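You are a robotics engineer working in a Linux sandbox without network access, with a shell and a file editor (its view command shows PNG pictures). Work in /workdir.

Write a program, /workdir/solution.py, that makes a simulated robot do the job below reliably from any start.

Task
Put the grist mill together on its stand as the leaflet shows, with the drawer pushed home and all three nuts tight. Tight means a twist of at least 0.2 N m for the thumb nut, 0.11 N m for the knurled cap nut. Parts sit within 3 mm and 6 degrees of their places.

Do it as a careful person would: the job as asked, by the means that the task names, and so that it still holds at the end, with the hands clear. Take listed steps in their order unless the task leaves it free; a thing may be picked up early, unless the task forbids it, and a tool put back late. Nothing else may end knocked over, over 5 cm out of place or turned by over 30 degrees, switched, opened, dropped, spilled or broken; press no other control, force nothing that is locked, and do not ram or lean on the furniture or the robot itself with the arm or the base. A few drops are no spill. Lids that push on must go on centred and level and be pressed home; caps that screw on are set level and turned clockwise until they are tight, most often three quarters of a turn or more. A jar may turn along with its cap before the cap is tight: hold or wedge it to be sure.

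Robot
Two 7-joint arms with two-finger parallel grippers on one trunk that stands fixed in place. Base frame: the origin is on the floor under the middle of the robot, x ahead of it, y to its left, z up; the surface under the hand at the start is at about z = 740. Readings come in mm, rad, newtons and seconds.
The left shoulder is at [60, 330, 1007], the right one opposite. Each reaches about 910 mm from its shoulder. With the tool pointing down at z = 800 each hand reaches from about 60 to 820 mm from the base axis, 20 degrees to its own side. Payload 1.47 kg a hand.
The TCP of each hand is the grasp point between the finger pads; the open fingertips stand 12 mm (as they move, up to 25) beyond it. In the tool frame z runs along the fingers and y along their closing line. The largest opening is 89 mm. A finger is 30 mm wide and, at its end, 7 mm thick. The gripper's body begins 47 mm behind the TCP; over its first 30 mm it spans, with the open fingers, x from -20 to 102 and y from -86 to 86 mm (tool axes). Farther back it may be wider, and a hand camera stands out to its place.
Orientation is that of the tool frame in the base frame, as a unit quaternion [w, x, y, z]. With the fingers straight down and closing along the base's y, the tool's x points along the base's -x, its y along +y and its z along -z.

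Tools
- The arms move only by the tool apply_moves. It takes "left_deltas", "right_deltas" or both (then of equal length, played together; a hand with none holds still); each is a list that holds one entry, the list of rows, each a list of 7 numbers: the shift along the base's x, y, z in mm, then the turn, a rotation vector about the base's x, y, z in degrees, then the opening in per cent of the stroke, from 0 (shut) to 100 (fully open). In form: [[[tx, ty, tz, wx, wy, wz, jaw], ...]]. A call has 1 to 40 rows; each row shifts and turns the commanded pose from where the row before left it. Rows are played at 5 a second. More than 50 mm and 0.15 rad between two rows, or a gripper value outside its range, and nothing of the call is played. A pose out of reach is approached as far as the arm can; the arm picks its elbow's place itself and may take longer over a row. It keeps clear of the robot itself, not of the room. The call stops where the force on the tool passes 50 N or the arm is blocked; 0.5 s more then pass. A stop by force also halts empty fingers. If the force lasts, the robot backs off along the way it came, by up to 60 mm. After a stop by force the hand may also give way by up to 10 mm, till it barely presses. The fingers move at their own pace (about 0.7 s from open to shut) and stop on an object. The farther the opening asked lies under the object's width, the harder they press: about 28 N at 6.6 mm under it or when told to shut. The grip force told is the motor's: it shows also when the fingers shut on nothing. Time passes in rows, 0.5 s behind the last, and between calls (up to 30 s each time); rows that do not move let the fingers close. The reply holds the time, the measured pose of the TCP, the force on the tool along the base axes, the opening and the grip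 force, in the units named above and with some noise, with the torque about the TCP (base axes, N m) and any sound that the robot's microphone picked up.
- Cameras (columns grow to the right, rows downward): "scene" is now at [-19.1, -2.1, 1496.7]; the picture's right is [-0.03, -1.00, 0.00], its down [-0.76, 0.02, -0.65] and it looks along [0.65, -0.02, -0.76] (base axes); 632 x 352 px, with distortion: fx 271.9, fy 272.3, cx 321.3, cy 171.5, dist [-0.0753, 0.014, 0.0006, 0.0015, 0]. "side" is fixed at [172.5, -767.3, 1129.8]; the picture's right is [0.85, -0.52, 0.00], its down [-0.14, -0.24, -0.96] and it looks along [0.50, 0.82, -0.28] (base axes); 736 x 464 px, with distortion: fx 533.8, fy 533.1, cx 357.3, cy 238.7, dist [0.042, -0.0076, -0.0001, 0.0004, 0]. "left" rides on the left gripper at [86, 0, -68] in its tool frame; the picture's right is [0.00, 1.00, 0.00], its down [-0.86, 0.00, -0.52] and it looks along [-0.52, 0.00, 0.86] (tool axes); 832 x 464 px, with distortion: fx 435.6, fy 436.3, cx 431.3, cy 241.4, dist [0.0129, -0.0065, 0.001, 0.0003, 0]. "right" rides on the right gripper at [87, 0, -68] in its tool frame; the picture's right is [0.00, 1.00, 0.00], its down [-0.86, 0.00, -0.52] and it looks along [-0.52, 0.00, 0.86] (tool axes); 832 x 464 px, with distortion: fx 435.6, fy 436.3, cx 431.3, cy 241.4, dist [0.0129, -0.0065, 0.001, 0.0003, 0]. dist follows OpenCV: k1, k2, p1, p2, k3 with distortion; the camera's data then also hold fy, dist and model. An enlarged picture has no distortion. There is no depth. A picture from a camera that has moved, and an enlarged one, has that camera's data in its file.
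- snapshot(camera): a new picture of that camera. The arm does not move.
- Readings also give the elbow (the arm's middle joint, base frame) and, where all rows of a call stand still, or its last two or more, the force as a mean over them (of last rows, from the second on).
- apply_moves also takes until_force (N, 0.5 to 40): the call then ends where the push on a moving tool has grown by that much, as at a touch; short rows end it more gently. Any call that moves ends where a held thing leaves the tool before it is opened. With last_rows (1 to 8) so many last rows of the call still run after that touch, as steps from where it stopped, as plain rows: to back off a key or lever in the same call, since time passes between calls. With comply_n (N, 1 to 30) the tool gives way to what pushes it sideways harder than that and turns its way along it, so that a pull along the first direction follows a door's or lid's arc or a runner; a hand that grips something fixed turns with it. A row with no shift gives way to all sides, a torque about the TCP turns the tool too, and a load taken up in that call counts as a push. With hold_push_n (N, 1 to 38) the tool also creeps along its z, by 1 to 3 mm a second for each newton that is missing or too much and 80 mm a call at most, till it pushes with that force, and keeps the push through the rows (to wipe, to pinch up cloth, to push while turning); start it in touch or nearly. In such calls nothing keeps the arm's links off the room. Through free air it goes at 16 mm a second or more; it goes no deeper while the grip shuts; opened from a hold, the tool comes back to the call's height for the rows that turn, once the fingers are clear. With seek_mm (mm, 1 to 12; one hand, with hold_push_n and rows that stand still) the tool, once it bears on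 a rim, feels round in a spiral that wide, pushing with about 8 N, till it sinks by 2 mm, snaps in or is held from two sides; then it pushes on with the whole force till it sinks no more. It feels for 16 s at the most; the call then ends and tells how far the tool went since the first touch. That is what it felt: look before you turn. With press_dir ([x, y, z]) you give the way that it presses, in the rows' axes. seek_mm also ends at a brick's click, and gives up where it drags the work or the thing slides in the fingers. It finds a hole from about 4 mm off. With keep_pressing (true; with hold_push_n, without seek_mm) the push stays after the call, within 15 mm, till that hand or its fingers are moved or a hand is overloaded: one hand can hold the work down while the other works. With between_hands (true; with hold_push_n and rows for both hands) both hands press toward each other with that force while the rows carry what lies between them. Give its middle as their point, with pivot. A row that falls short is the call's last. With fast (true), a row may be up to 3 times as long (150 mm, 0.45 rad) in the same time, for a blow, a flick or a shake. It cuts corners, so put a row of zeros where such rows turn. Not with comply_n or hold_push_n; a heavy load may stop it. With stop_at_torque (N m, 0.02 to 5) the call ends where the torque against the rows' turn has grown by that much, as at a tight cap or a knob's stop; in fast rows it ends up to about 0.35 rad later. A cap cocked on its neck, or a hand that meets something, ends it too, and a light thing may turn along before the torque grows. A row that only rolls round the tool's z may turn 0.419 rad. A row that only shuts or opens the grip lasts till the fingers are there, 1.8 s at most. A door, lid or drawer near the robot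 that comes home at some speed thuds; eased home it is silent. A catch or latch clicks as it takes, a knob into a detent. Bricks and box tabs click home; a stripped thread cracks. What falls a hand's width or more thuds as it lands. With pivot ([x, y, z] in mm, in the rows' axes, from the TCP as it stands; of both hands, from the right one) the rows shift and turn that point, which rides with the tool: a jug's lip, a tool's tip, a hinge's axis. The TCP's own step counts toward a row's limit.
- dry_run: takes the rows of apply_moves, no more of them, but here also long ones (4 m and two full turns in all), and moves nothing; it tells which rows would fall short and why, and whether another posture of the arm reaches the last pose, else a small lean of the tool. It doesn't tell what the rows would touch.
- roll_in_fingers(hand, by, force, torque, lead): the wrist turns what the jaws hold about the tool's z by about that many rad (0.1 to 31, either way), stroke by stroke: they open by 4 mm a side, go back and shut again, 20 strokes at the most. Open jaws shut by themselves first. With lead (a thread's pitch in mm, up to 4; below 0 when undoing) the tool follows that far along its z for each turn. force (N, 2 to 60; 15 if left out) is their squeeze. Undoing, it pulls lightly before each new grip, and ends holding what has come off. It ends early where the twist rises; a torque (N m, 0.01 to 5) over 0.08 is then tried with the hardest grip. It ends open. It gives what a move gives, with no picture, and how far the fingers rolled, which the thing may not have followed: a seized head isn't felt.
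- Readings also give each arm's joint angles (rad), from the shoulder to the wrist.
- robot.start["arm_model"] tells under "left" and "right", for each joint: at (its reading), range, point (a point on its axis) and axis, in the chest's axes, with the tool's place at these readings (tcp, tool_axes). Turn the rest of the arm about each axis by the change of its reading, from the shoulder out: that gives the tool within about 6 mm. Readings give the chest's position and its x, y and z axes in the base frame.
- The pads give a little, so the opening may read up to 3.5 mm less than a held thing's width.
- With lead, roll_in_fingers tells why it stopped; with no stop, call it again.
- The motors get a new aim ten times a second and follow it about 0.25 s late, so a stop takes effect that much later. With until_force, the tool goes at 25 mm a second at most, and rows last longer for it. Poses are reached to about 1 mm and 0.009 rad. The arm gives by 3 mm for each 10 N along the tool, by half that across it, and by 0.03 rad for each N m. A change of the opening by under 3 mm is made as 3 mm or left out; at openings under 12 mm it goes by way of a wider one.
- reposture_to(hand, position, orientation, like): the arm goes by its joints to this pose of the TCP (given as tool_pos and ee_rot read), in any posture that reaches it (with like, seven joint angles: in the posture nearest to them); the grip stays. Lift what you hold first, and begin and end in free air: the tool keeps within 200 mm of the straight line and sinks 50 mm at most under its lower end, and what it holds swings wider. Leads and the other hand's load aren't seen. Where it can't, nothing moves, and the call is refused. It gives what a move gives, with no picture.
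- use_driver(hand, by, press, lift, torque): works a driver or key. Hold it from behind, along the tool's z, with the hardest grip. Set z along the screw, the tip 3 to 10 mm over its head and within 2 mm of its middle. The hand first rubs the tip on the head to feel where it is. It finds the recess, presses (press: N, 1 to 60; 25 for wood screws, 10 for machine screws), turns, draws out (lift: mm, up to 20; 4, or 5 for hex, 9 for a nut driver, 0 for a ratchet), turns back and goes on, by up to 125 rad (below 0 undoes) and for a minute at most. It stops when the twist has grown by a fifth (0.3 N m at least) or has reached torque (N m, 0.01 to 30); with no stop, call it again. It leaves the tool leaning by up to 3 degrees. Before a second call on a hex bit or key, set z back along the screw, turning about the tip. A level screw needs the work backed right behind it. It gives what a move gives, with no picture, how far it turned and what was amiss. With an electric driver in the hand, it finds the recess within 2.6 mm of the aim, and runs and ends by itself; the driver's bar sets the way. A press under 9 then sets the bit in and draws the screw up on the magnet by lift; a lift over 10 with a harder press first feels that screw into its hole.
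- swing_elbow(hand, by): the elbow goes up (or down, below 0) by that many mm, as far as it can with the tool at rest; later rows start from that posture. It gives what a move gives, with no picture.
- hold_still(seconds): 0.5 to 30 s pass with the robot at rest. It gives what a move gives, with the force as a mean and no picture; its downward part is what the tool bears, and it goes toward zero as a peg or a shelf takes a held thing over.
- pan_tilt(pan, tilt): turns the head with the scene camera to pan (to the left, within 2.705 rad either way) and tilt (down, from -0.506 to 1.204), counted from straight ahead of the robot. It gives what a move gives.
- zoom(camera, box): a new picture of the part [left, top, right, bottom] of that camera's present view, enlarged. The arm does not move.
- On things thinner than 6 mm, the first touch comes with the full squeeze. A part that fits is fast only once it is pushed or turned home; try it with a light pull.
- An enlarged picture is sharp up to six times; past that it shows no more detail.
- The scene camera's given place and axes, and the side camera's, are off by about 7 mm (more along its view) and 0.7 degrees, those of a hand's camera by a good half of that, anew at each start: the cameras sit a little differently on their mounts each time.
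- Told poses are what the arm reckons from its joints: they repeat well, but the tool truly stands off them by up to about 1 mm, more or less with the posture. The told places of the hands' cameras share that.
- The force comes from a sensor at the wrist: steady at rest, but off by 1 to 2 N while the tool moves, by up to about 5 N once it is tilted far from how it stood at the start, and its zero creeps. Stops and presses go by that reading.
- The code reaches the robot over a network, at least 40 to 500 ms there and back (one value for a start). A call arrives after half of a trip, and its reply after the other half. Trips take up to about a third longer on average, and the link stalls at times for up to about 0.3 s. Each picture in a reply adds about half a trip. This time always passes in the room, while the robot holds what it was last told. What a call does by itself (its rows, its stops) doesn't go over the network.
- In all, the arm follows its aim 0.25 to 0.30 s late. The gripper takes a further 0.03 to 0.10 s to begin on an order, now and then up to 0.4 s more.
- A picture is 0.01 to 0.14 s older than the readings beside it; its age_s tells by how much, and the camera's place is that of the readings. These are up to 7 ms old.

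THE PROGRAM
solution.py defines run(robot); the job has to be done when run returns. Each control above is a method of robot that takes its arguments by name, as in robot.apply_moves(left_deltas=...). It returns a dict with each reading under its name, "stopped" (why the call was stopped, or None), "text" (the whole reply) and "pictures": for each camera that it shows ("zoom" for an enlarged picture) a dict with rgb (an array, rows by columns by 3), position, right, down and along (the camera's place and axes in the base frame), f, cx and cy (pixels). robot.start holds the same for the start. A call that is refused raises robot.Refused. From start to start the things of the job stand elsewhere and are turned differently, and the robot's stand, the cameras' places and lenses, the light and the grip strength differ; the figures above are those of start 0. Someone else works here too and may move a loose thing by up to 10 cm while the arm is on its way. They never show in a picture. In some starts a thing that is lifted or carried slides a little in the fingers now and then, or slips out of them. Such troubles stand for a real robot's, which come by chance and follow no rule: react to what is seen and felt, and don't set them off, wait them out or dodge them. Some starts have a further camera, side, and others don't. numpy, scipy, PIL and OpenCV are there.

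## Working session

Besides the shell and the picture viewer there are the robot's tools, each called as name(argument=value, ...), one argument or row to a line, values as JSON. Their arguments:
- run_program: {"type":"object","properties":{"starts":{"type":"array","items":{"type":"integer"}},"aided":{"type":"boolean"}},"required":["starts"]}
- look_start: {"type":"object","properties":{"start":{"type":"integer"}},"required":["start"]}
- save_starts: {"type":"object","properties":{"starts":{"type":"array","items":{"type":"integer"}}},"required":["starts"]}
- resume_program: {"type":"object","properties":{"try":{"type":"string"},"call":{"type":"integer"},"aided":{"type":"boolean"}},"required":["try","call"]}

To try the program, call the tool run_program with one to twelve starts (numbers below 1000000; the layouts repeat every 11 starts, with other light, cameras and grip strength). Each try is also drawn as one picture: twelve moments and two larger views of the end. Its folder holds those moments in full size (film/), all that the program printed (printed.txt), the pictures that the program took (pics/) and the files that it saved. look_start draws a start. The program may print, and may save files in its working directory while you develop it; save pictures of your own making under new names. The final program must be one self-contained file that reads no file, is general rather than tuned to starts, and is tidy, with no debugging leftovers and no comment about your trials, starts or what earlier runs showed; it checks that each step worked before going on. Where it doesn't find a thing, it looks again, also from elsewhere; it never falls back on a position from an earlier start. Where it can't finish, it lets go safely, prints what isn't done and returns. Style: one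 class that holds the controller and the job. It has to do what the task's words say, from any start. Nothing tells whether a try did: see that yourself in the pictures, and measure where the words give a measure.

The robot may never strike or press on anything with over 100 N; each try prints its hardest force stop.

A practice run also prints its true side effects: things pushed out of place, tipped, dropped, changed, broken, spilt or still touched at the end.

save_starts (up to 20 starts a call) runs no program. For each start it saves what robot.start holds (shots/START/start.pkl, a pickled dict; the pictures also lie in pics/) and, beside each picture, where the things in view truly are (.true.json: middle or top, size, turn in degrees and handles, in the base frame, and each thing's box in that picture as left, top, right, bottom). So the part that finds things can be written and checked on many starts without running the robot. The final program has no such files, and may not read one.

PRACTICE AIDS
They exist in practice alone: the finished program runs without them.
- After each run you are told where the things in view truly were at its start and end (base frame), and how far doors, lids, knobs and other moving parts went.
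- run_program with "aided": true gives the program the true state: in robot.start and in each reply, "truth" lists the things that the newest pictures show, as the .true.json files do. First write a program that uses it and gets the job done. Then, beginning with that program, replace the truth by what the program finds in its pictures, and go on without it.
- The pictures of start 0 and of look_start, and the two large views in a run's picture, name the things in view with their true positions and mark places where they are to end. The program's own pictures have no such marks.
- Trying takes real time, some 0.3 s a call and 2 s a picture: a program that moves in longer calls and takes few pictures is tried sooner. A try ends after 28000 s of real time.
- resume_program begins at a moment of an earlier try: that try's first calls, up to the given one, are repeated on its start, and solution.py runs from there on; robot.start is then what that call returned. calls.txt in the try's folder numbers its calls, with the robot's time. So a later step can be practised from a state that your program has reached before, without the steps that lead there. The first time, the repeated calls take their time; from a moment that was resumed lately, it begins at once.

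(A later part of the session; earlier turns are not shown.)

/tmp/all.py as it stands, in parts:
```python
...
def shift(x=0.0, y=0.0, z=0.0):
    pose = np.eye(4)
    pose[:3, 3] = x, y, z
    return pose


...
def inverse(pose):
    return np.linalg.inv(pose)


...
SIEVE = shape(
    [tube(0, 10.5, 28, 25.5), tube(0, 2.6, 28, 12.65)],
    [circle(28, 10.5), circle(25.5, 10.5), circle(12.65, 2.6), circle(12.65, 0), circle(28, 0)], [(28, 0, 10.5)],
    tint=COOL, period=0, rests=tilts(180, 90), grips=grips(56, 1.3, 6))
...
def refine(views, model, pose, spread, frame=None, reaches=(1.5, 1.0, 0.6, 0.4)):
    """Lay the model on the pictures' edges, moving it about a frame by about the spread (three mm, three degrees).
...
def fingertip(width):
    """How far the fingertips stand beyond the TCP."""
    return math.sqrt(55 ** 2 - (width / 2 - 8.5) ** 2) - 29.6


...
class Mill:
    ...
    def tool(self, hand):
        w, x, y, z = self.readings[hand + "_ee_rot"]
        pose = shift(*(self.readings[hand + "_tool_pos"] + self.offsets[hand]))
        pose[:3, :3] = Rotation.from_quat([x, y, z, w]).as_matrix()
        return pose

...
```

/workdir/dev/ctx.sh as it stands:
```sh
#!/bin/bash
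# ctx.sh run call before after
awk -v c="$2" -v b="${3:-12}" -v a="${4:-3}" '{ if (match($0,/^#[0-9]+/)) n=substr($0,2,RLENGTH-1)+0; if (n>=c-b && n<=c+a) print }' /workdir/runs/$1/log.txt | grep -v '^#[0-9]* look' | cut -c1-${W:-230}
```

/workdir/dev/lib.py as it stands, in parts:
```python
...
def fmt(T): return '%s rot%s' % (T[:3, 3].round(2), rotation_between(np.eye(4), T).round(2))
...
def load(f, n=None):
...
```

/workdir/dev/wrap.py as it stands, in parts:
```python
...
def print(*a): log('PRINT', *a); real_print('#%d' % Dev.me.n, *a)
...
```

View /workdir/v/a.png

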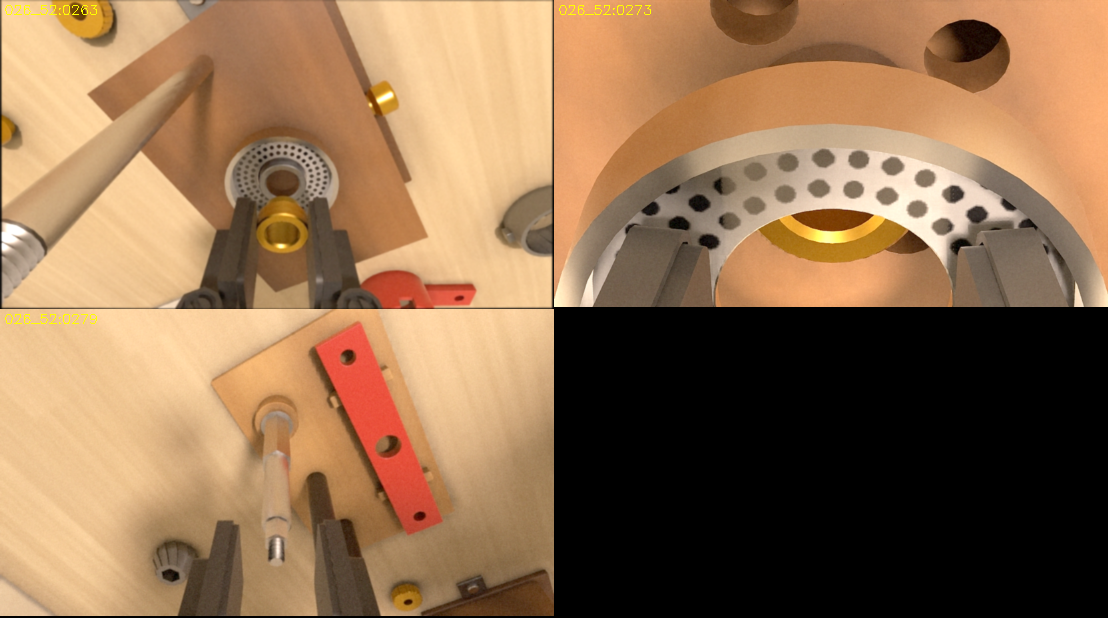

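```bash
cd /workdir; cat > /tmp/t18.py <<'EOF'
import sys; sys.path.insert(0,'/workdir/dev')
from at import *
v=load('026_start52',273); st=v.pic['stand']; print(fmt(v.tool), fingertip(36.4))
best=max((refine([v],SIEVE,shift(*v.tool[:2,3],v.tool[2,3]-d),[3,3,3,3,3,0],None,(3,2,1,.6)) for d in range(22,40,2)),key=lambda f:f.score)
print(best.score,fmt(inverse(v.tool)@best.pose)); print([t for t in v.pic['truth'] if 'sieve' in t['name']])
EOF
python3 /tmp/t18.py; W=170 dev/ctx.sh 026_start52 276 3 6;  grep -n "PRINT\|== fetched\|== examine" runs/026_start63/log.txt | sed 's/cpu; stand.*missing/ missing/' | cut -c1-200 | sed -n '18,60p'
```

```text
[627.09 -29.55 860.88] rot[-89.75 156.01   0.04] 24.53787952995573
0.8379487749810596 [ 0.43 -0.16 30.07] rot[-89.63 155.81  -0.2 ]
[{'name': 'sieve ring', 'centre': [628.0, -30.0, 835.0], 'size': [56.0, 56.0, 11.0], 'yaw': 52.0, 'tilt': 0, 'foot_top_z': [829.0, 841.0]}]
    fit bush 0.40 d [-0.1  0.  -0. ] r[-0.  0.  0.]
==== fit the spindle (call 273)
#274 t408 repos l  -> [543.   23.5 900.8] w36.4 F[-0.8, 0.1, 0.1] j7 -1.52 [ 0.54  0.4   0.03  1.71 -0.01  1.03]
#275 t411 repos l  -> [ 300.1  359.3 1100.3] w36.4 F[-0.9, 0.8, 0.4] j7 -0.18 [-0.18 -1.12 -0.    2.56  0.07  1.36]
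#276 t412 apply r[0. 0. 0. 0. 0. 0.]  -> [ 300.2 -359.9 1099.7] w26.0 F[0.1, 0.0, 0.5] j7 -0.18 
#277 t415 repos r  -> [ 696.  -365.9  902.8] w26.0 F[-0.1, 0.0, 0.3] j7 2.03 [-0.02  0.63 -0.05  1.34  0.03  1.18]
    fit spindle 0.64 d [-0.1 -0.3  0. ] r[0.  0.  0.9]
#280 t417 apply r[0. 0. 0. 0. 0. 0.]  -> [ 695.8 -366.   903.3] w26.0 F[-0.1, 0.3, 0.4] j7 2.02 
#281 t418 repos r  -> [ 697.  -365.7  903.3] w26.0 F[0.1, 0.0, 0.4] j7 2.13 [-0.07  0.63  0.01  1.33 -0.01  1.18]
569:== fetched sleeve right lean 0 cost 0.4 width 16.0
571:PRINT fit the right sleeve: the part slipped out of the fingers
606:== examine (array([ 654.5, -181. ,  740. ]),) 20s  missing []; sleeve [ 692.6 -184.7  748.3] r[ 103.5  -40.3 -104.8] 0.00
620:== fetched sleeve right lean 0 cost 3.0 width 16.0
639:PRINT fit the right sleeve: the part isn't seen in its seat
674:== examine (array([702.5, -53.5, 740. ]),) 20s  missing ['sleeve']; crank [ 498.7 -335.1  740. ] r[ 0.   0.  87.8] 0.00
682:== examine (array([627.93, -96.34, 806.  ]),) 19s  missing ['sleeve']; crank [ 498.7 -335.1  740. ] r[ 0.   0.  87.8] 0.00
693:== examine (array([614.,  77., 740.]),) 18s  missing ['sleeve']; crank [ 498.7 -335.1  740. ] r[ 0.   0.  87.8] 0.00
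701:== examine (array([708.5,   0.5, 740. ]),) 17s  missing ['sleeve']; crank [ 498.7 -335.1  740. ] r[ 0.   0.  87.8] 0.00
709:== examine (array([668. ,  81.5, 740. ]),) 18s  missing ['sleeve']; crank [ 498.7 -335.1  740. ] r[ 0.   0.  87.8] 0.00
716:== examine (array([ 512., -250.,  740.]),) 14s  missing ['sleeve']; crank [ 498.7 -335.1  740. ] r[ 0.   0.  87.8] 0.00
724:== examine (array([ 669.5, -272.5,  748. ]),) 22s  missing ['sleeve']; crank [ 498.7 -335.1  740. ] r[ 0.   0.  87.8] 0.00
732:== examine (array([ 671. , -326.5,  748. ]),) 22s  missing []; sleeve [ 647.2 -394.5  759.8] r[-81.4  44.3  42.7] 0.00
738:PRINT fit the right sleeve: the part isn't where it was
772:== examine (array([702.5, -55. , 740. ]),) 21s  missing ['sleeve']; crank [ 498.7 -335.1  740. ] r[ 0.   0.  87.8] 0.00
780:== examine (array([627.93, -96.34, 806.  ]),) 22s  missing ['sleeve']; crank [ 498.7 -335.1  740. ] r[ 0.   0.  87.8] 0.00
791:== examine (array([614.,  77., 740.]),) 19s  missing ['sleeve']; crank [ 498.7 -335.1  740. ] r[ 0.   0.  87.8] 0.00
799:== examine (array([708.5,  -1. , 740. ]),) 20s  missing ['sleeve']; crank [ 498.7 -335.1  740. ] r[ 0.   0.  87.8] 0.00
807:== examine (array([668.,  80., 740.]),) 22s  missing ['sleeve']; crank [ 498.7 -335.1  740. ] r[ 0.   0.  87.8] 0.00
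814:== examine (array([ 512., -250.,  740.]),) 15s  missing ['sleeve']; crank [ 498.7 -335.1  740. ] r[ 0.   0.  87.8] 0.00
822:== examine (array([ 668. , -278.5,  748. ]),) 21s  missing ['sleeve']; crank [ 498.7 -335.1  740. ] r[ 0.   0.  87.8] 0.00
831:== examine (array([ 671. , -332.5,  748. ]),) 17s  missing ['sleeve']; crank [ 498.7 -335.1  740. ] r[ 0.   0.  87.8] 0.00
865:== examine (array([704. , -50.5, 740. ]),) 19s  missing ['sleeve']; crank [ 498.7 -335.1  740. ] r[ 0.   0.  87.8] 0.00
873:== examine (array([627.93, -96.34, 806.  ]),) 21s  missing ['sleeve']; crank [ 498.7 -335.1  740. ] r[ 0.   0.  87.8] 0.00
884:== examine (array([617.,  77., 740.]),) 22s  missing []; sleeve [681.6  53.1 772.4] r[-116.7  -19.2  117.2] 0.00
886:PRINT fit the right sleeve: there is no way to carry the part
920:== examine (array([702.5, -55. , 740. ]),) 21s  missing ['sleeve']; crank [ 498.7 -335.1  740. ] r[ 0.   0.  87.8] 0.00
928:== examine (array([627.93, -96.34, 806.  ]),) 21s  missing ['sleeve']; crank [ 498.7 -335.1  740. ] r[ 0.   0.  87.8] 0.00
939:== examine (array([614.,  77., 740.]),) 19s  missing ['sleeve']; crank [ 498.7 -335.1  740. ] r[ 0.   0.  87.8] 0.00
947:== examine (array([708.5,  -1. , 740. ]),) 19s  missing ['sleeve']; crank [ 498.7 -335.1  740. ] r[ 0.   0.  87.8] 0.00
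955:== examine (array([668. ,  81.5, 740. ]),) 20s  missing ['sleeve']; crank [ 498.7 -335.1  740. ] r[ 0.   0.  87.8] 0.00
962:== examine (array([ 512., -250.,  740.]),) 15s  missing ['sleeve']; crank [ 498.7 -335.1  740. ] r[ 0.   0.  87.8] 0.00
970:== examine (array([ 668., -277.,  748.]),) 23s  missing ['sleeve']; crank [ 498.7 -335.1  740. ] r[ 0.   0.  87.8] 0.00
979:== examine (array([ 669.5, -331. ,  748. ]),) 23s  missing ['sleeve']; crank [ 498.7 -335.1  740. ] r[ 0.   0.  87.8] 0.00
1013:== examine (array([704. , -50.5, 740. ]),) 20s  missing ['sleeve']; crank [ 498.7 -335.1  740. ] r[ 0.   0.  87.8] 0.00
1021:== examine (array([627.93, -96.34, 806.  ]),) 22s  missing ['sleeve']; crank [ 498.7 -335.1  740. ] r[ 0.   0.  87.8] 0.00
1032:== examine (array([617.,  77., 740.]),) 22s  missing []; sleeve [681.7  53.  773.1] r[ 120.5  -13.1 -121.5] 0.00
1034:PRINT fit the right sleeve: there is no way to carry the part
1068:== examine (array([702.5, -55. , 740. ]),) 21s  missing ['sleeve']; crank [ 498.7 -335.1  740. ] r[ 0.   0.  87.8] 0.00
1076:== examine (array([627.93, -96.34, 806.  ]),) 23s  missing ['sleeve']; crank [ 498.7 -335.1  740. ] r[ 0.   0.  87.8] 0.00
1087:== examine (array([614.,  77., 740.]),) 20s  missing ['sleeve']; crank [ 498.7 -335.1  740. ] r[ 0.   0.  87.8] 0.00
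1095:== examine (array([708.5,  -1. , 740. ]),) 20s  missing ['sleeve']; crank [ 498.7 -335.1  740. ] r[ 0.   0.  87.8] 0.00
1103:== examine (array([668. ,  81.5, 740. ]),) 21s  missing ['sleeve']; crank [ 498.7 -335.1  740. ] r[ 0.   0.  87.8] 0.00
```

```bash
cd /workdir && ls && wc -l src/* && ls runs | tail -15
```

```text
dev
old
pics
runs
shots
solution.py
src
start0
v
   165 src/a_geo.py
   132 src/b_solids.py
   176 src/c_models.py
   176 src/d_vision.py
   210 src/e_plan.py
   193 src/f_find.py
   331 src/g_mill.py
   542 src/h_job.py
     4 src/z_run.py
  1929 total
024_start58
024_start59
024_start60
024_start61
024_start62
026_start51
026_start52
026_start54
026_start56
026_start58
026_start60
026_start61
026_start63
026_start64
026_start65
```

```bash
cd /workdir && sed -n 1,520p src/h_job.py
```

```text
    def pending(self):
        return [step for step in LEAFLET if step.name not in self.fitted]

    def missing(self):
        """The kinds of the parts that aren't fitted and whose places aren't known."""
        kinds = [step.kind for step in self.pending()]
        for part in self.loose:
            kinds.remove(part.kind)
        return kinds

    def plausible(self, fit):
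        """Whether a fit is well borne out, and lies in the next seat or else clear of all other things."""
        points, length = carry(fit.pose, fit.kind.hull), np.linalg.norm(fit.kind.edges[:, 3:], axis=1).sum()
        if fit.score < 0.55 or fit.evidence * len(fit.matches) < 0.27 * length:
            return False
        return (self.in_seat(self.pending()[0], fit)
                or points[:, 2].min() > TABLE - 3 and distance(self.solids(self.parts()), points).min() > -4.5)

    def examine(self, point):
        """Look closely for the missing parts near a point on which they might lie."""
        radius = max(extent(kind, np.eye(4))[1] for kind in self.missing())
        views = self.look_round(point + [0, 0, 15], 1.3 * radius + 30)
        for view in views:
            view.screens += self.solids(self.parts())
        while views and self.missing():
            fits = [fit for kind in dict.fromkeys(self.missing()) for fit in pin_down(views, kind, point) if self.plausible(fit)]
            if not fits:
                return
            found = max(fits, key=lambda fit: fit.evidence)
            self.loose.append(Record(kind=found.kind, pose=found.pose))
            for view in views:
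                view.screens += solids_of([found])

    def hunt(self, views):
        """Examine what the views show besides the known things, and the next seat, till no part is missing."""
        radius, count = min(extent(kind, np.eye(4))[1] for kind in self.missing()), 4 + len(self.missing())
        for view in views:
            view.screens += solids_of(self.parts()) + moved(self.stand, STAND_POSTS + [tube(0, 2, 26)]) + moved(self.rack.pose, RACK_POSTS)
        places = [leftovers(views, self.stand, (-50, 50, -78, 78), radius, 2),
                  leftovers(views, self.rack.pose @ shift(z=8), (-86, 86, -24, 78), radius, 2)]
        for view in views:
            view.screens += self.solids([])
        places.append(leftovers(views, shift(z=-STAND_HEIGHT) @ self.stand, (-405, 395, -600, WALL - 10), radius, count))
        places = [place for _, place in sorted(itertools.chain(*places), key=lambda pair: -pair[0])]
        for point in places[:1] + [(self.stand @ self.pending()[0].seat)[:3, 3]] + places[1:]:
            if self.missing():
                self.examine(point)

    def survey(self, offset=0):
        """Look over the whole table, and find the parts that are still to be fitted."""
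        views = []
        for hand, side in SIDES.items():
            self.set_jaws(hand, FULL_OPENING)
            views += [self.look_down(hand, x + offset, self.stand[1, 3] + side * y) for x, y in SURVEY]
        views = [view for view in views if view]
        for view in views:
            view.screens += moved(self.stand, FURNITURE)
        masked = [Record(**{**vars(view), "screens": view.screens + moved(self.stand, STAND.solids) + solids_of(self.fitted.values())})
                  for view in views]
        if self.rack:
            self.loose = [part for part in self.loose if still_there(masked, part)]
        else:
            self.rack = find_rack(masked)
            self.fixtures = solids_of([self.rack])
            self.loose = find_parts(masked, self.rack, self.missing())
        self.ready = {}
        if self.missing():
            self.hunt(views)

    def inspect(self, hand, part, reach=7):
        """Fit a part that should lie at about its pose, in an enlarged picture."""
        middle, radius = extent(part.kind, part.pose)
        view, period = self.look(hand, middle, radius + reach + 3), part.kind.period if standing(part.pose) else 360
        view.screens += self.solids(self.parts(part))
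        return locate(view, part, reach, (0, -4, 4) if period == 360 else wrap(np.arange(0, period, 6), period) if period else (0,))

    def check_load(self, hand, view):
        """Find how the held part sits in the fingers now; the less likely a change is, the better it must suit the picture."""
        load, loosely = self.held[hand], [3, 0.3, 3, 0.3, 5, 0.5]
        pose, frame = view.tool @ load.in_hand, view.tool @ spin([0, pitch_of(view.tool), 0])
        frame[:3, 3] = (pose @ load.grip.frame)[:3, 3]
        fits = [(0, refine([view], load.kind, pose, [0.15, 0.3, 0.15, 0.3, 0.3, 0.5], frame))]
        fits += [(doubt, refine([view], load.kind, pose, spread, frame, (4, 2.5, 1.5, 1, 0.6, 0.4)))
                 for doubt, spread in ((0.1, [0.15, 0.3, 4, 0.3, 5, 0.5]), (0.16, loosely))]
        if max(fit.score for _, fit in fits) < 0.55:
            starts = [shift(z=-down) @ frame @ spin([0, angle, 0]) @ inverse(frame) @ pose
                      for down in range(0, 46, 3) for angle in range(-30, 31, 6)]
            fits += [(0.1, refine([view], load.kind, start, loosely, frame, (2.5, 1.5, 1, 0.6, 0.4)))
                     for start in search([view], load.kind, starts, 3)[:4]]
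        _, found = max(fits, key=lambda pair: pair[1].score - pair[0])
        if found.score < 0.42:
            raise Trouble("the part has shifted in the fingers")
        load.in_hand = clamped(inverse(view.tool) @ found.pose, load.grip)

    def take_aim(self, hand, goal):
        """The goal on the stand as it lies in the same picture as the held part."""
        view, load = self.look(hand), self.held[hand]
        view.screens += solids_of(self.fitted.values())
        self.check_load(hand, view)
        if tilt_of(view.tool @ load.in_hand) > 10:
            raise Trouble("the part has tipped in the fingers")
        view.screens += moved(view.tool @ load.in_hand, load.kind.solids)
        stand = refine([view], STAND, self.stand, [1, 1, 0, 0, 0, 0.1])
        return stand.pose @ inverse(self.stand) @ goal if stand.score > 0.4 else goal

    # ------------------------------------------------------------ handling

    def take_stance(self, stance, width, alone=True):
        """Bring a stance's hand to its posture with the jaws so wide, and return the hand."""
        if np.isinf(stance.cost):
            raise Trouble("no hand gets there")
        if alone:
            self.take_turn(stance.hand)
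        self.set_jaws(stance.hand, width)
        self.travel(stance.hand, stance.joints)
        return stance.hand

    def reach_in(self, hand, pose):
        if self.move(hand, pose, until_force=6):
            raise Trouble("something is in the way of the fingers")

    def approach(self, planner):
        """Hover over a part and look at it closely, planning anew until it lies as the plan takes it to."""
        for _ in range(4):
            plan = planner()
            if np.isinf(plan.cost):
                raise Trouble("there is no way to carry the part")
            hand, part = self.take_stance(plan, opening_for(plan.grip.width)), plan.part
            part.pose = part.pose @ plan.turn
            seen = self.inspect(hand, part)
            if seen.score < 0.45:
                self.loose.remove(part)
                raise Trouble("the part isn't where it was")
            change, part.pose = inverse(part.pose) @ seen.pose, seen.pose
            if np.linalg.norm(change[:3, 3]) < 3 and np.linalg.norm(rotation_between(np.eye(4), change)) < 4:
                return plan
        raise Trouble("the part doesn't stay in its place")

    def fetch(self, planner):
        """Pick up a part by the planner's plan, and return that plan."""
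        plan = self.approach(planner)
        hand, part, grip = plan.hand, plan.part, plan.grip
        entry = part.pose @ plan.hold @ shift(z=-plan.entry)
        self.move(hand, shift(z=plan.hover - 10) @ entry)
        self.reach_in(hand, entry)
        if plan.entry:
            self.reach_in(hand, part.pose @ plan.hold)
        self.set_jaws(hand, 0)
        self.loose.remove(part)
        if not max(1.5, grip.width - 4 if standing(part.pose) else 0) < self.opening(hand) < grip.width + 2.5:
            raise Trouble("the fingers have missed the part")
        view = self.look(hand)
        gripped = locate(view, part, 3, (0,)) if standing(part.pose) else locate(view, part, 6, range(-48, 49, 6))
        in_hand = inverse(view.tool) @ gripped.pose if gripped.score > SEEN else inverse(plan.hold)
        self.held[hand] = Record(kind=part.kind, in_hand=clamped(in_hand, grip), grip=grip)
        if self.rise(hand, plan.hover, until_force=12):
            self.held[hand] = None
            raise Trouble("the part is caught")
        return plan

    def bring(self, hand, pose, **options):
        """Move the held part straight to a pose."""
        return self.move(hand, pose @ inverse(self.held[hand].in_hand), **options)

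    def load_pose(self, hand):
        return self.tool(hand) @ self.held[hand].in_hand

    def let_go(self, hand, height):
        """Open the jaws and rise, in stages, since there may be little room round the part."""
        width, self.held[hand] = self.held[hand].grip.width, None
        for more, up in ((3.5, 3), (7, 9), (14, height - 12)):
            self.set_jaws(hand, width + more)
            self.rise(hand, up, until_force=8)

    def back_off(self, hand):
        """Go straight back to where the hand last stood in free air."""
        if not self.held[hand]:
            self.set_jaws(hand, max(self.jaws[hand], self.opening(hand) + 8))
        if np.linalg.norm((self.havens[hand] - self.tool(hand))[:3, 3]) > 5:
            self.move(hand, self.havens[hand], until_force=15)

    def free_spots(self, part):
        """Places near a part where it can stand with room round it, each with a cost."""
        room = self.room(self.parts(part), moved(self.stand, [DRAWER_LANE]))
        gaps = cv2.distanceTransform((room.maps[0] == 0).astype(np.uint8), cv2.DIST_L2, 3).ravel()
        middle, radius = extent(part.kind, np.eye(4))
        spots = np.array([(x, y) for x in range(360, 601, 20) for y in range(-440, int(room.wall) - 180, 20)])
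        costs = np.hypot(*(spots - part.pose[:2, 3]).T) + 12 * np.maximum(radius + 55 - gaps[map_cells(spots)], 0)
        for _ in range(8):
            spot, cost = spots[costs.argmin()], costs.min() / 100
            for yaw in range(0, part.kind.period if part.kind.period > 60 else 1, 90):
                yield Record(kind=part.kind, pose=upright(*spot, TABLE, yaw_of(part.pose) + yaw) @ shift(*-middle[:2]), cost=cost)
            costs[np.hypot(*(spots - spot).T) < 90] = np.inf

    def put_down(self, hand, spots=()):
        """Set the held part down at one of some spots, or else at any free one, as nearly upright as the hand can."""
        load, room = self.held[hand], self.room(self.parts())
        points = hand_points(opening_for(load.grip.width), load.grip.width)
        with contextlib.suppress(Trouble):
            self.check_load(hand, self.look(hand))
        hold, anywhere = inverse(load.in_hand), list(self.free_spots(Record(kind=load.kind, pose=self.load_pose(hand))))
        spots = [*spots, *(Record(pose=spot.pose, cost=spot.cost + 15 * bool(spots)) for spot in anywhere)]
        costs, goals = map(np.array, zip(*placings(load.kind, hold, points, spots) or [(np.inf, np.eye(4))]))
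        stance = self.best_stance([hand], room, goals @ hold, points, HOVER, costs)
        if np.isinf(stance.cost):
            raise Trouble("there is no place to put the part down")
        goal = goals[stance.index]
        self.travel(hand, stance.joints)
        self.bring(hand, shift(z=-3) @ goal, until_force=5)
        self.let_go(hand, HOVER)
        if standing(goal):
            self.loose.append(Record(kind=load.kind, pose=lying(load.kind, goal, TABLE)))
        else:
            self.examine(np.r_[extent(load.kind, goal)[0][:2], TABLE])

    def plan_step(self, step, candidates, around):
        """The best plan to bring one of some candidates to a step's seat, with other parts around."""
        if step.kind is DRAWER:
            goal, lift = self.stand @ step.seat @ shift(-48), HOVER
        else:
            goal, lift = shift(z=step.stop) @ self.seat_for(step), step.free + 15 - step.stop
        goals = [(0, goal @ one) for one in symmetries(step.kind) if one[2, 2] > 0]
        plans = [self.plan(self.room([other for other in around if other is not part]), part,
                           [grip for grip in grips_offered(part) if grip.fits and (standing(part.pose) or part.kind in LANKY)],
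                           lambda *_: goals, lift) for part in candidates if part.kind is step.kind]
        return min(plans, key=lambda plan: plan.cost, default=Record(cost=np.inf, part=None))

    def plan_move(self, part, spots):
        """The best plan to set a part down at one of some spots; grips near the pads' sides, or askew, serve where no other does."""
        ways = [((0,), (0.5,)), ((0,), (0.17, 0.83))] + [((-66, -44, -22, 22, 44, 66, 90), (0.5,))] * (not standing(part.pose))
        for skews, shares in ways:
            plan = self.plan(self.room(self.parts(part)), part, grips_offered(part, skews),
                             lambda hold, points: placings(part.kind, hold, points, spots), HOVER, shares)
            if np.isfinite(plan.cost):
                break
        return plan

    def move_aside(self, part, spots):
        """Carry a part to the best of some spots; returns whether there was a way to."""
        spots, planner = list(spots), functools.lru_cache(maxsize=1)(lambda _: self.plan_move(part, spots))
        if not spots or np.isinf(planner(part.pose.tobytes()).cost):
            return False
        self.put_down(self.fetch(lambda: planner(part.pose.tobytes())).hand, spots)
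        return True

    def in_lane(self, part):
        """Whether a part lies where the drawer has yet to pass."""
        return ("drawer" not in self.fitted and part.kind is not DRAWER
                and distance(moved(self.stand, [DRAWER_LANE]), carry(part.pose, part.kind.hull)).min() < 0)

    def make_way(self):
        """Move a part that lies badly, blocks the drawer, or will be hard to reach once the mill has grown; returns whether it did."""
        built, waiting = list(self.fitted.values()), list(self.loose)
        for step in self.pending():
            part = self.ready.get(step)
            if part not in waiting:
                around = built + [part for part in waiting if not self.in_lane(part)]
                plan = self.plan_step(step, waiting, around)
                part, around = plan.part, [other for other in around if other is not plan.part]
                cost = np.inf if part and self.in_lane(part) else plan.cost
                if cost < EASY:
                    self.ready[step] = part
                elif part and self.move_aside(part, itertools.islice(
                        (spot for spot in self.free_spots(part) if self.plan_step(step, [spot], around).cost < cost - 4), 6)):
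                    return True
                elif part and np.isinf(cost) and step is self.pending()[0]:
                    neighbours = [other for other in self.loose if other is not part and depth_into(other, part) > -50]
                    if any(self.move_aside(other, self.free_spots(other)) for other in neighbours):
                        return True
            waiting = [other for other in waiting if other is not part]
            built.append(Record(kind=step.kind, pose=self.stand @ step.seat))
        return False

    def fetch_for(self, step):
        for _ in range(10):
            if not self.make_way():
                break
        if not any(part.kind is step.kind for part in self.loose):
            raise Trouble("the part isn't found")
        return self.fetch(lambda: self.plan_step(step, self.loose, self.parts()))

    # ------------------------------------------------------------ the drawer

    def slide_in(self, step):
        plan = self.fetch_for(step)
        hand, seat = plan.hand, self.stand @ step.seat
        above = seat @ shift(-104, 0, step.free) @ inverse(self.held[hand].in_hand)
        self.travel(hand, solve(self.arms[hand], above[None], [plan.put])[0][0])
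        aim = self.take_aim(hand, seat)
        self.bring(hand, aim @ shift(-104, 0, step.free - 5))
        if self.bring(hand, aim @ shift(-104, 0, 2), until_force=6):
            raise Trouble("something lies before the drawer's slot")
        for aside in (0, 1.3, -1.3, 2.6, -2.6):
            self.bring(hand, aim @ shift(-102, aside, 2), until_force=8)
            self.bring(hand, aim @ shift(-48, aside, 2), until_force=8)
            depth = (inverse(aim) @ self.load_pose(hand))[0, 3]
            if depth > -65:
                self.fitted[step.name] = Record(kind=DRAWER, pose=seat @ shift(depth))
                return self.let_go(hand, 50)
        self.bring(hand, aim @ shift(-104, 0, 2), until_force=8)
        raise Trouble("the drawer doesn't enter its slot")

    def push_home(self, step):
        """Push the drawer in by its knob with shut fingers."""
        seat, drawer = self.stand @ step.seat, self.fitted[step.name]
        touch, out = seat @ shift(-82, 0, 14 + fingertip(0)), (inverse(seat) @ drawer.pose)[0, 3]
        tools = np.array([touch @ hand_down(yaw) for yaw in (0, 180)])
        stance = self.best_stance(SIDES, self.room(self.parts()), shift(min(out - 10, -58)) @ tools, hand_points(0, 0), HOVER)
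        hand = self.take_stance(stance, 0)
        self.reach_in(hand, stance.tool)
        for force, stride in ((15, 5), (35, 3)):
            self.move(hand, shift(30) @ tools[stance.index], stride=stride, until_force=force)
            beyond = carry(inverse(touch), self.tool(hand)[:3, 3])[0]
            if beyond > -1:
                break
        self.move(hand, shift(min(beyond, 0) - 15) @ tools[stance.index])
        self.rise(hand, HOVER + 10)
        drawer.pose = seat @ shift(min(beyond, 0))
        if not -1 < beyond < 5:
            raise Trouble("the drawer doesn't go home")

    # ------------------------------------------------------------ parts that go on from above

    def seat_for(self, step):
        """A part's seat; the rotor's parts take the turn that its hexagons have, with the crank toward the free hand."""
        seat, rotor = self.stand @ step.seat, [part for part in self.fitted.values() if part.kind in ROTOR]
        if step.kind is CRANK:
            seat = seat @ turn(self.parking_yaw() - yaw_of(step.seat))
        if rotor and step.kind in ROTOR:
            seat = seat @ turn(wrap(yaw_of(rotor[-1].pose) - yaw_of(self.stand), 60))
        return seat

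    def lower(self, hand, step, seat):
        """Lower the held part to its seat, feeling for the hole and for the hexagon where it sticks."""
        def height():
            return self.load_pose(hand)[2, 3] - seat[2, 3] - step.stop

        self.bring(hand, shift(z=step.free + 8) @ seat)
        for x, y, twist in np.diff(PROBES.get(step.kind, np.zeros((3, 3))), axis=0, prepend=0):
            if x or y or twist:
                self.rise(hand, 2.5)
                self.bring(hand, self.aims[hand] @ self.held[hand].in_hand @ upright(x, y, 0, twist))
            self.rise(hand, -height() - step.press, stride=5, until_force=4 if step.kind is CRANK else 7)
            if height() > 1.5 and step.kind is not CRANK:
                self.play(hand, [np.zeros(6)] * 3, hold_push_n=8, seek_mm=3, press_dir=[0, 0, -1])
                self.aims[hand] = self.tool(hand)
                self.feel_load(hand, None)
            if height() < 1.5:
                return
        raise Trouble("the part doesn't go down to its seat")

    def drop_in(self, step):
        plan = self.fetch_for(step)
        hand, seat = plan.hand, shift(z=-step.stop) @ plan.goal
        self.travel(hand, plan.put)
        self.lower(hand, step, self.take_aim(hand, seat))
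        seat = rolled_as(seat, self.load_pose(hand)) if step.kind in ROTOR else plan.goal if step.pitch else seat
        part = self.fitted[step.name] = Record(kind=step.kind, pose=seat)
        self.let_go(hand, max(30, step.free + 5 - step.stop))
        seen = self.inspect(hand, part, 3)
        if seen.score < SEEN or np.linalg.norm((seen.pose - part.pose)[:3, 3]) > 4.5:
            del self.fitted[step.name]
            raise Trouble("the part isn't seen in its seat")
        if step.kind in ROTOR:
            part.pose = part.pose @ turn(yaw_of(inverse(part.pose) @ seen.pose))

    # ------------------------------------------------------------ the nuts

    def over_nut(self, step, hand, angle=0):
        """A stance over a nut that leaves the wrist room to turn it by an angle.

        Its tool pose has the fingertips on the knurled rim, as upright as the arm's reach allows.
        """
        arm, grip, room = self.arms[hand], step.kind.grips[0], self.room(self.parts(self.fitted[step.name]))
        seats = self.stand @ step.seat @ symmetries(step.kind) @ shift(z=3.5)
        stance = self.best_stance([hand], room, seats @ grip_pose(grip, -8), hand_points(opening_for(grip.width), grip.width), 40)
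        if np.isfinite(stance.cost):
            leans = np.arange(0, 3, 0.4)
            tools = np.array([seats[stance.index] @ grip_pose(grip, -lean) for lean in leans])
            joints, reached = solve(arm, tools, [stance.joints] * len(tools))
            costs = np.where(reached, 1.5 * leans + 20 * np.maximum(0.7 - joints[:, 3], 0) - joints[:, 3], np.inf)
            stance.cost += costs.min()
            stance.joints[6] = math.radians(angle / 2) * (arm.axes[6] @ arm.tool[:3, 2])
            stance.hover = forward(arm, stance.joints)[0][0]
            stance.tool = rolled_as(tools[costs.argmin()], stance.hover)
        return stance

    def screw_down(self, step, hands, alone=True):
        nut, width = self.fitted[step.name], opening_for(step.kind.grips[0].width)
        stance = min((self.over_nut(step, hand) for hand in hands), key=lambda stance: stance.cost)
        hand = self.take_stance(stance, width, alone)
        for _ in range(7):
            self.reach_in(hand, stance.tool)
            stopped = self.call("roll_in_fingers", hand=hand, by=14, force=15, torque=step.torque, lead=step.pitch)["stopped"]
            self.aims[hand], self.havens[hand] = self.tool(hand), rolled_as(stance.hover, self.tool(hand))
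            self.set_jaws(hand, width)
            if stopped and "rose to the torque" in stopped:
                break
        else:
            raise Trouble("the nut doesn't get tight")
        self.back_off(hand)
        nut.pose = self.stand @ step.seat
        seen = self.inspect(hand, nut, 6)
        if seen.score < SEEN or np.linalg.norm((seen.pose - nut.pose)[:3, 3]) > 3.5:
            raise Trouble("the nut isn't down on its seat")

    def free_hand(self):
        """The hand that is farther from the stand, and holds the crank while the other turns the cap."""
        return "right" if self.stand[1, 3] > 0 else "left"

    def parking_yaw(self):
        return 150 * SIDES[self.free_hand()]

    def find_crank(self, hand):
        """The crank's turn on the stand, from a picture from above."""
        crank = self.fitted["crank"]
        for yaw in (180, 90, 270):
            if self.face([hand], [viewpoint(crank.pose[:3, 3], yaw + more, -31, 230) for more in (0, 30, -30)]):
                view = self.look(hand, crank.pose[:3, 3], 100)
                view.screens += self.solids(self.parts(crank))
                start = search([view], CRANK, [crank.pose @ turn(angle) for angle in range(0, 360, 3)], 2)[0]
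                seen = refine([view], CRANK, start, [1, 1, 0, 0, 4, 3])
                if seen.score > 0.4:
                    crank.pose = crank.pose @ turn(yaw_of(inverse(crank.pose) @ seen.pose))
                    return yaw_of(inverse(self.stand) @ crank.pose)
        raise Trouble("the crank isn't seen")

    def turn_crank(self, yaw, tolerance):
        """Turn the rotor by the cap nut, clockwise but for small corrections, till the crank points along yaw."""
        hand = OTHER[self.free_hand()]
        for _ in range(6):
            angle = wrap(yaw - self.find_crank(hand))
            if abs(angle) < tolerance:
                return
            angle = max(wrap(angle + 160) - 160, -200)
            stance = self.over_nut(LEAFLET[-1], hand, angle)
            self.take_stance(stance, opening_for(CAP.grips[0].width))
            self.reach_in(hand, stance.tool)
            self.set_jaws(hand, 0)
            for _ in range(2):
                self.move(hand, self.aims[hand] @ turn(-angle / 2), stop_at_torque=0.15)
            self.havens[hand] = rolled_as(stance.hover, self.aims[hand])
            self.back_off(hand)
        raise Trouble("the crank doesn't come to its place")

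    def cage_knob(self, hand):
        """Put level fingers loosely round the crank's knob, so that the rotor can't turn."""
        crank = self.fitted["crank"]
        tools = np.array([crank.pose @ shift(70, 0, 27) @ hand_down(yaw, lean) @ shift(z=-86)
                          for lean in (-85, -80) for yaw in (0, 15, -15, 30, -30)])
        stance = self.best_stance([hand], self.room(self.parts(crank)), tools, hand_points(60, 26), 0)
        self.take_stance(stance, 60)
        self.reach_in(hand, stance.tool @ shift(z=70))
        self.set_jaws(hand, 26)

    def tighten_cap(self, step):
        holder = self.free_hand()
        self.turn_crank(self.parking_yaw(), 35)
        self.cage_knob(holder)
        self.screw_down(step, [OTHER[holder]], alone=False)
        self.set_jaws(holder, 60)
        self.back_off(holder)

    # ------------------------------------------------------------ the job

    def in_seat(self, step, part):
        """Whether a part lies in a step's seat, or so near that the step's last push or turns bring it there."""
        way = block(-85 * (step.kind is DRAWER), 0, 0, 0, 0, step.stop if step.pitch else 0)
        return part.kind is step.kind and any(
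            distance([way], pose[:3, 3]) < 2.5 and tilt_of(pose) < 8 and (step.kind in ROTOR or abs(yaw_of(pose)) < 8)
            for pose in inverse(self.stand @ step.seat) @ part.pose @ symmetries(part.kind))

    def fit(self, step):
        """Put a step's part in, unless it is there already, and push or screw it home."""
        for part in [part for part in self.loose if self.in_seat(step, part)][:1]:
            self.loose.remove(part)
            self.fitted[step.name] = part
        try:
            if step.name not in self.fitted:
                (self.slide_in if step.kind is DRAWER else self.drop_in)(step)
            if step.kind is DRAWER:
                self.push_home(step)
            elif step.kind is CAP:
                self.tighten_cap(step)
            elif step.kind is NUT:
                self.screw_down(step, SIDES)
        except Trouble:
            if step.name in self.fitted:
                self.loose.append(self.fitted.pop(step.name))
            raise

    def take_stock(self):
        """Survey the table, from other places too while a part is missing."""
        for offset in (0, 30, -30):
            self.survey(offset)
            if not self.missing():
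                return

    def empty_hands(self):
        for hand in sorted(SIDES, key=lambda hand: -self.tool(hand)[2, 3]):
            self.back_off(hand)
        for hand in SIDES:
            if self.held[hand]:
                self.put_down(hand)

    def persist(self, name, action):
        """Carry out an action; after trouble get the hands clear, see afresh where everything is, and try again."""
        for attempt in range(ATTEMPTS):
            try:
                if attempt:
                    self.empty_hands()
                if attempt and self.rack:
                    self.take_stock()
                self.rest_at(self.rests)
                return action()
            except Trouble as trouble:
                print(f"{name}: {trouble}")
        raise Trouble(f"{name}: giving up")
```

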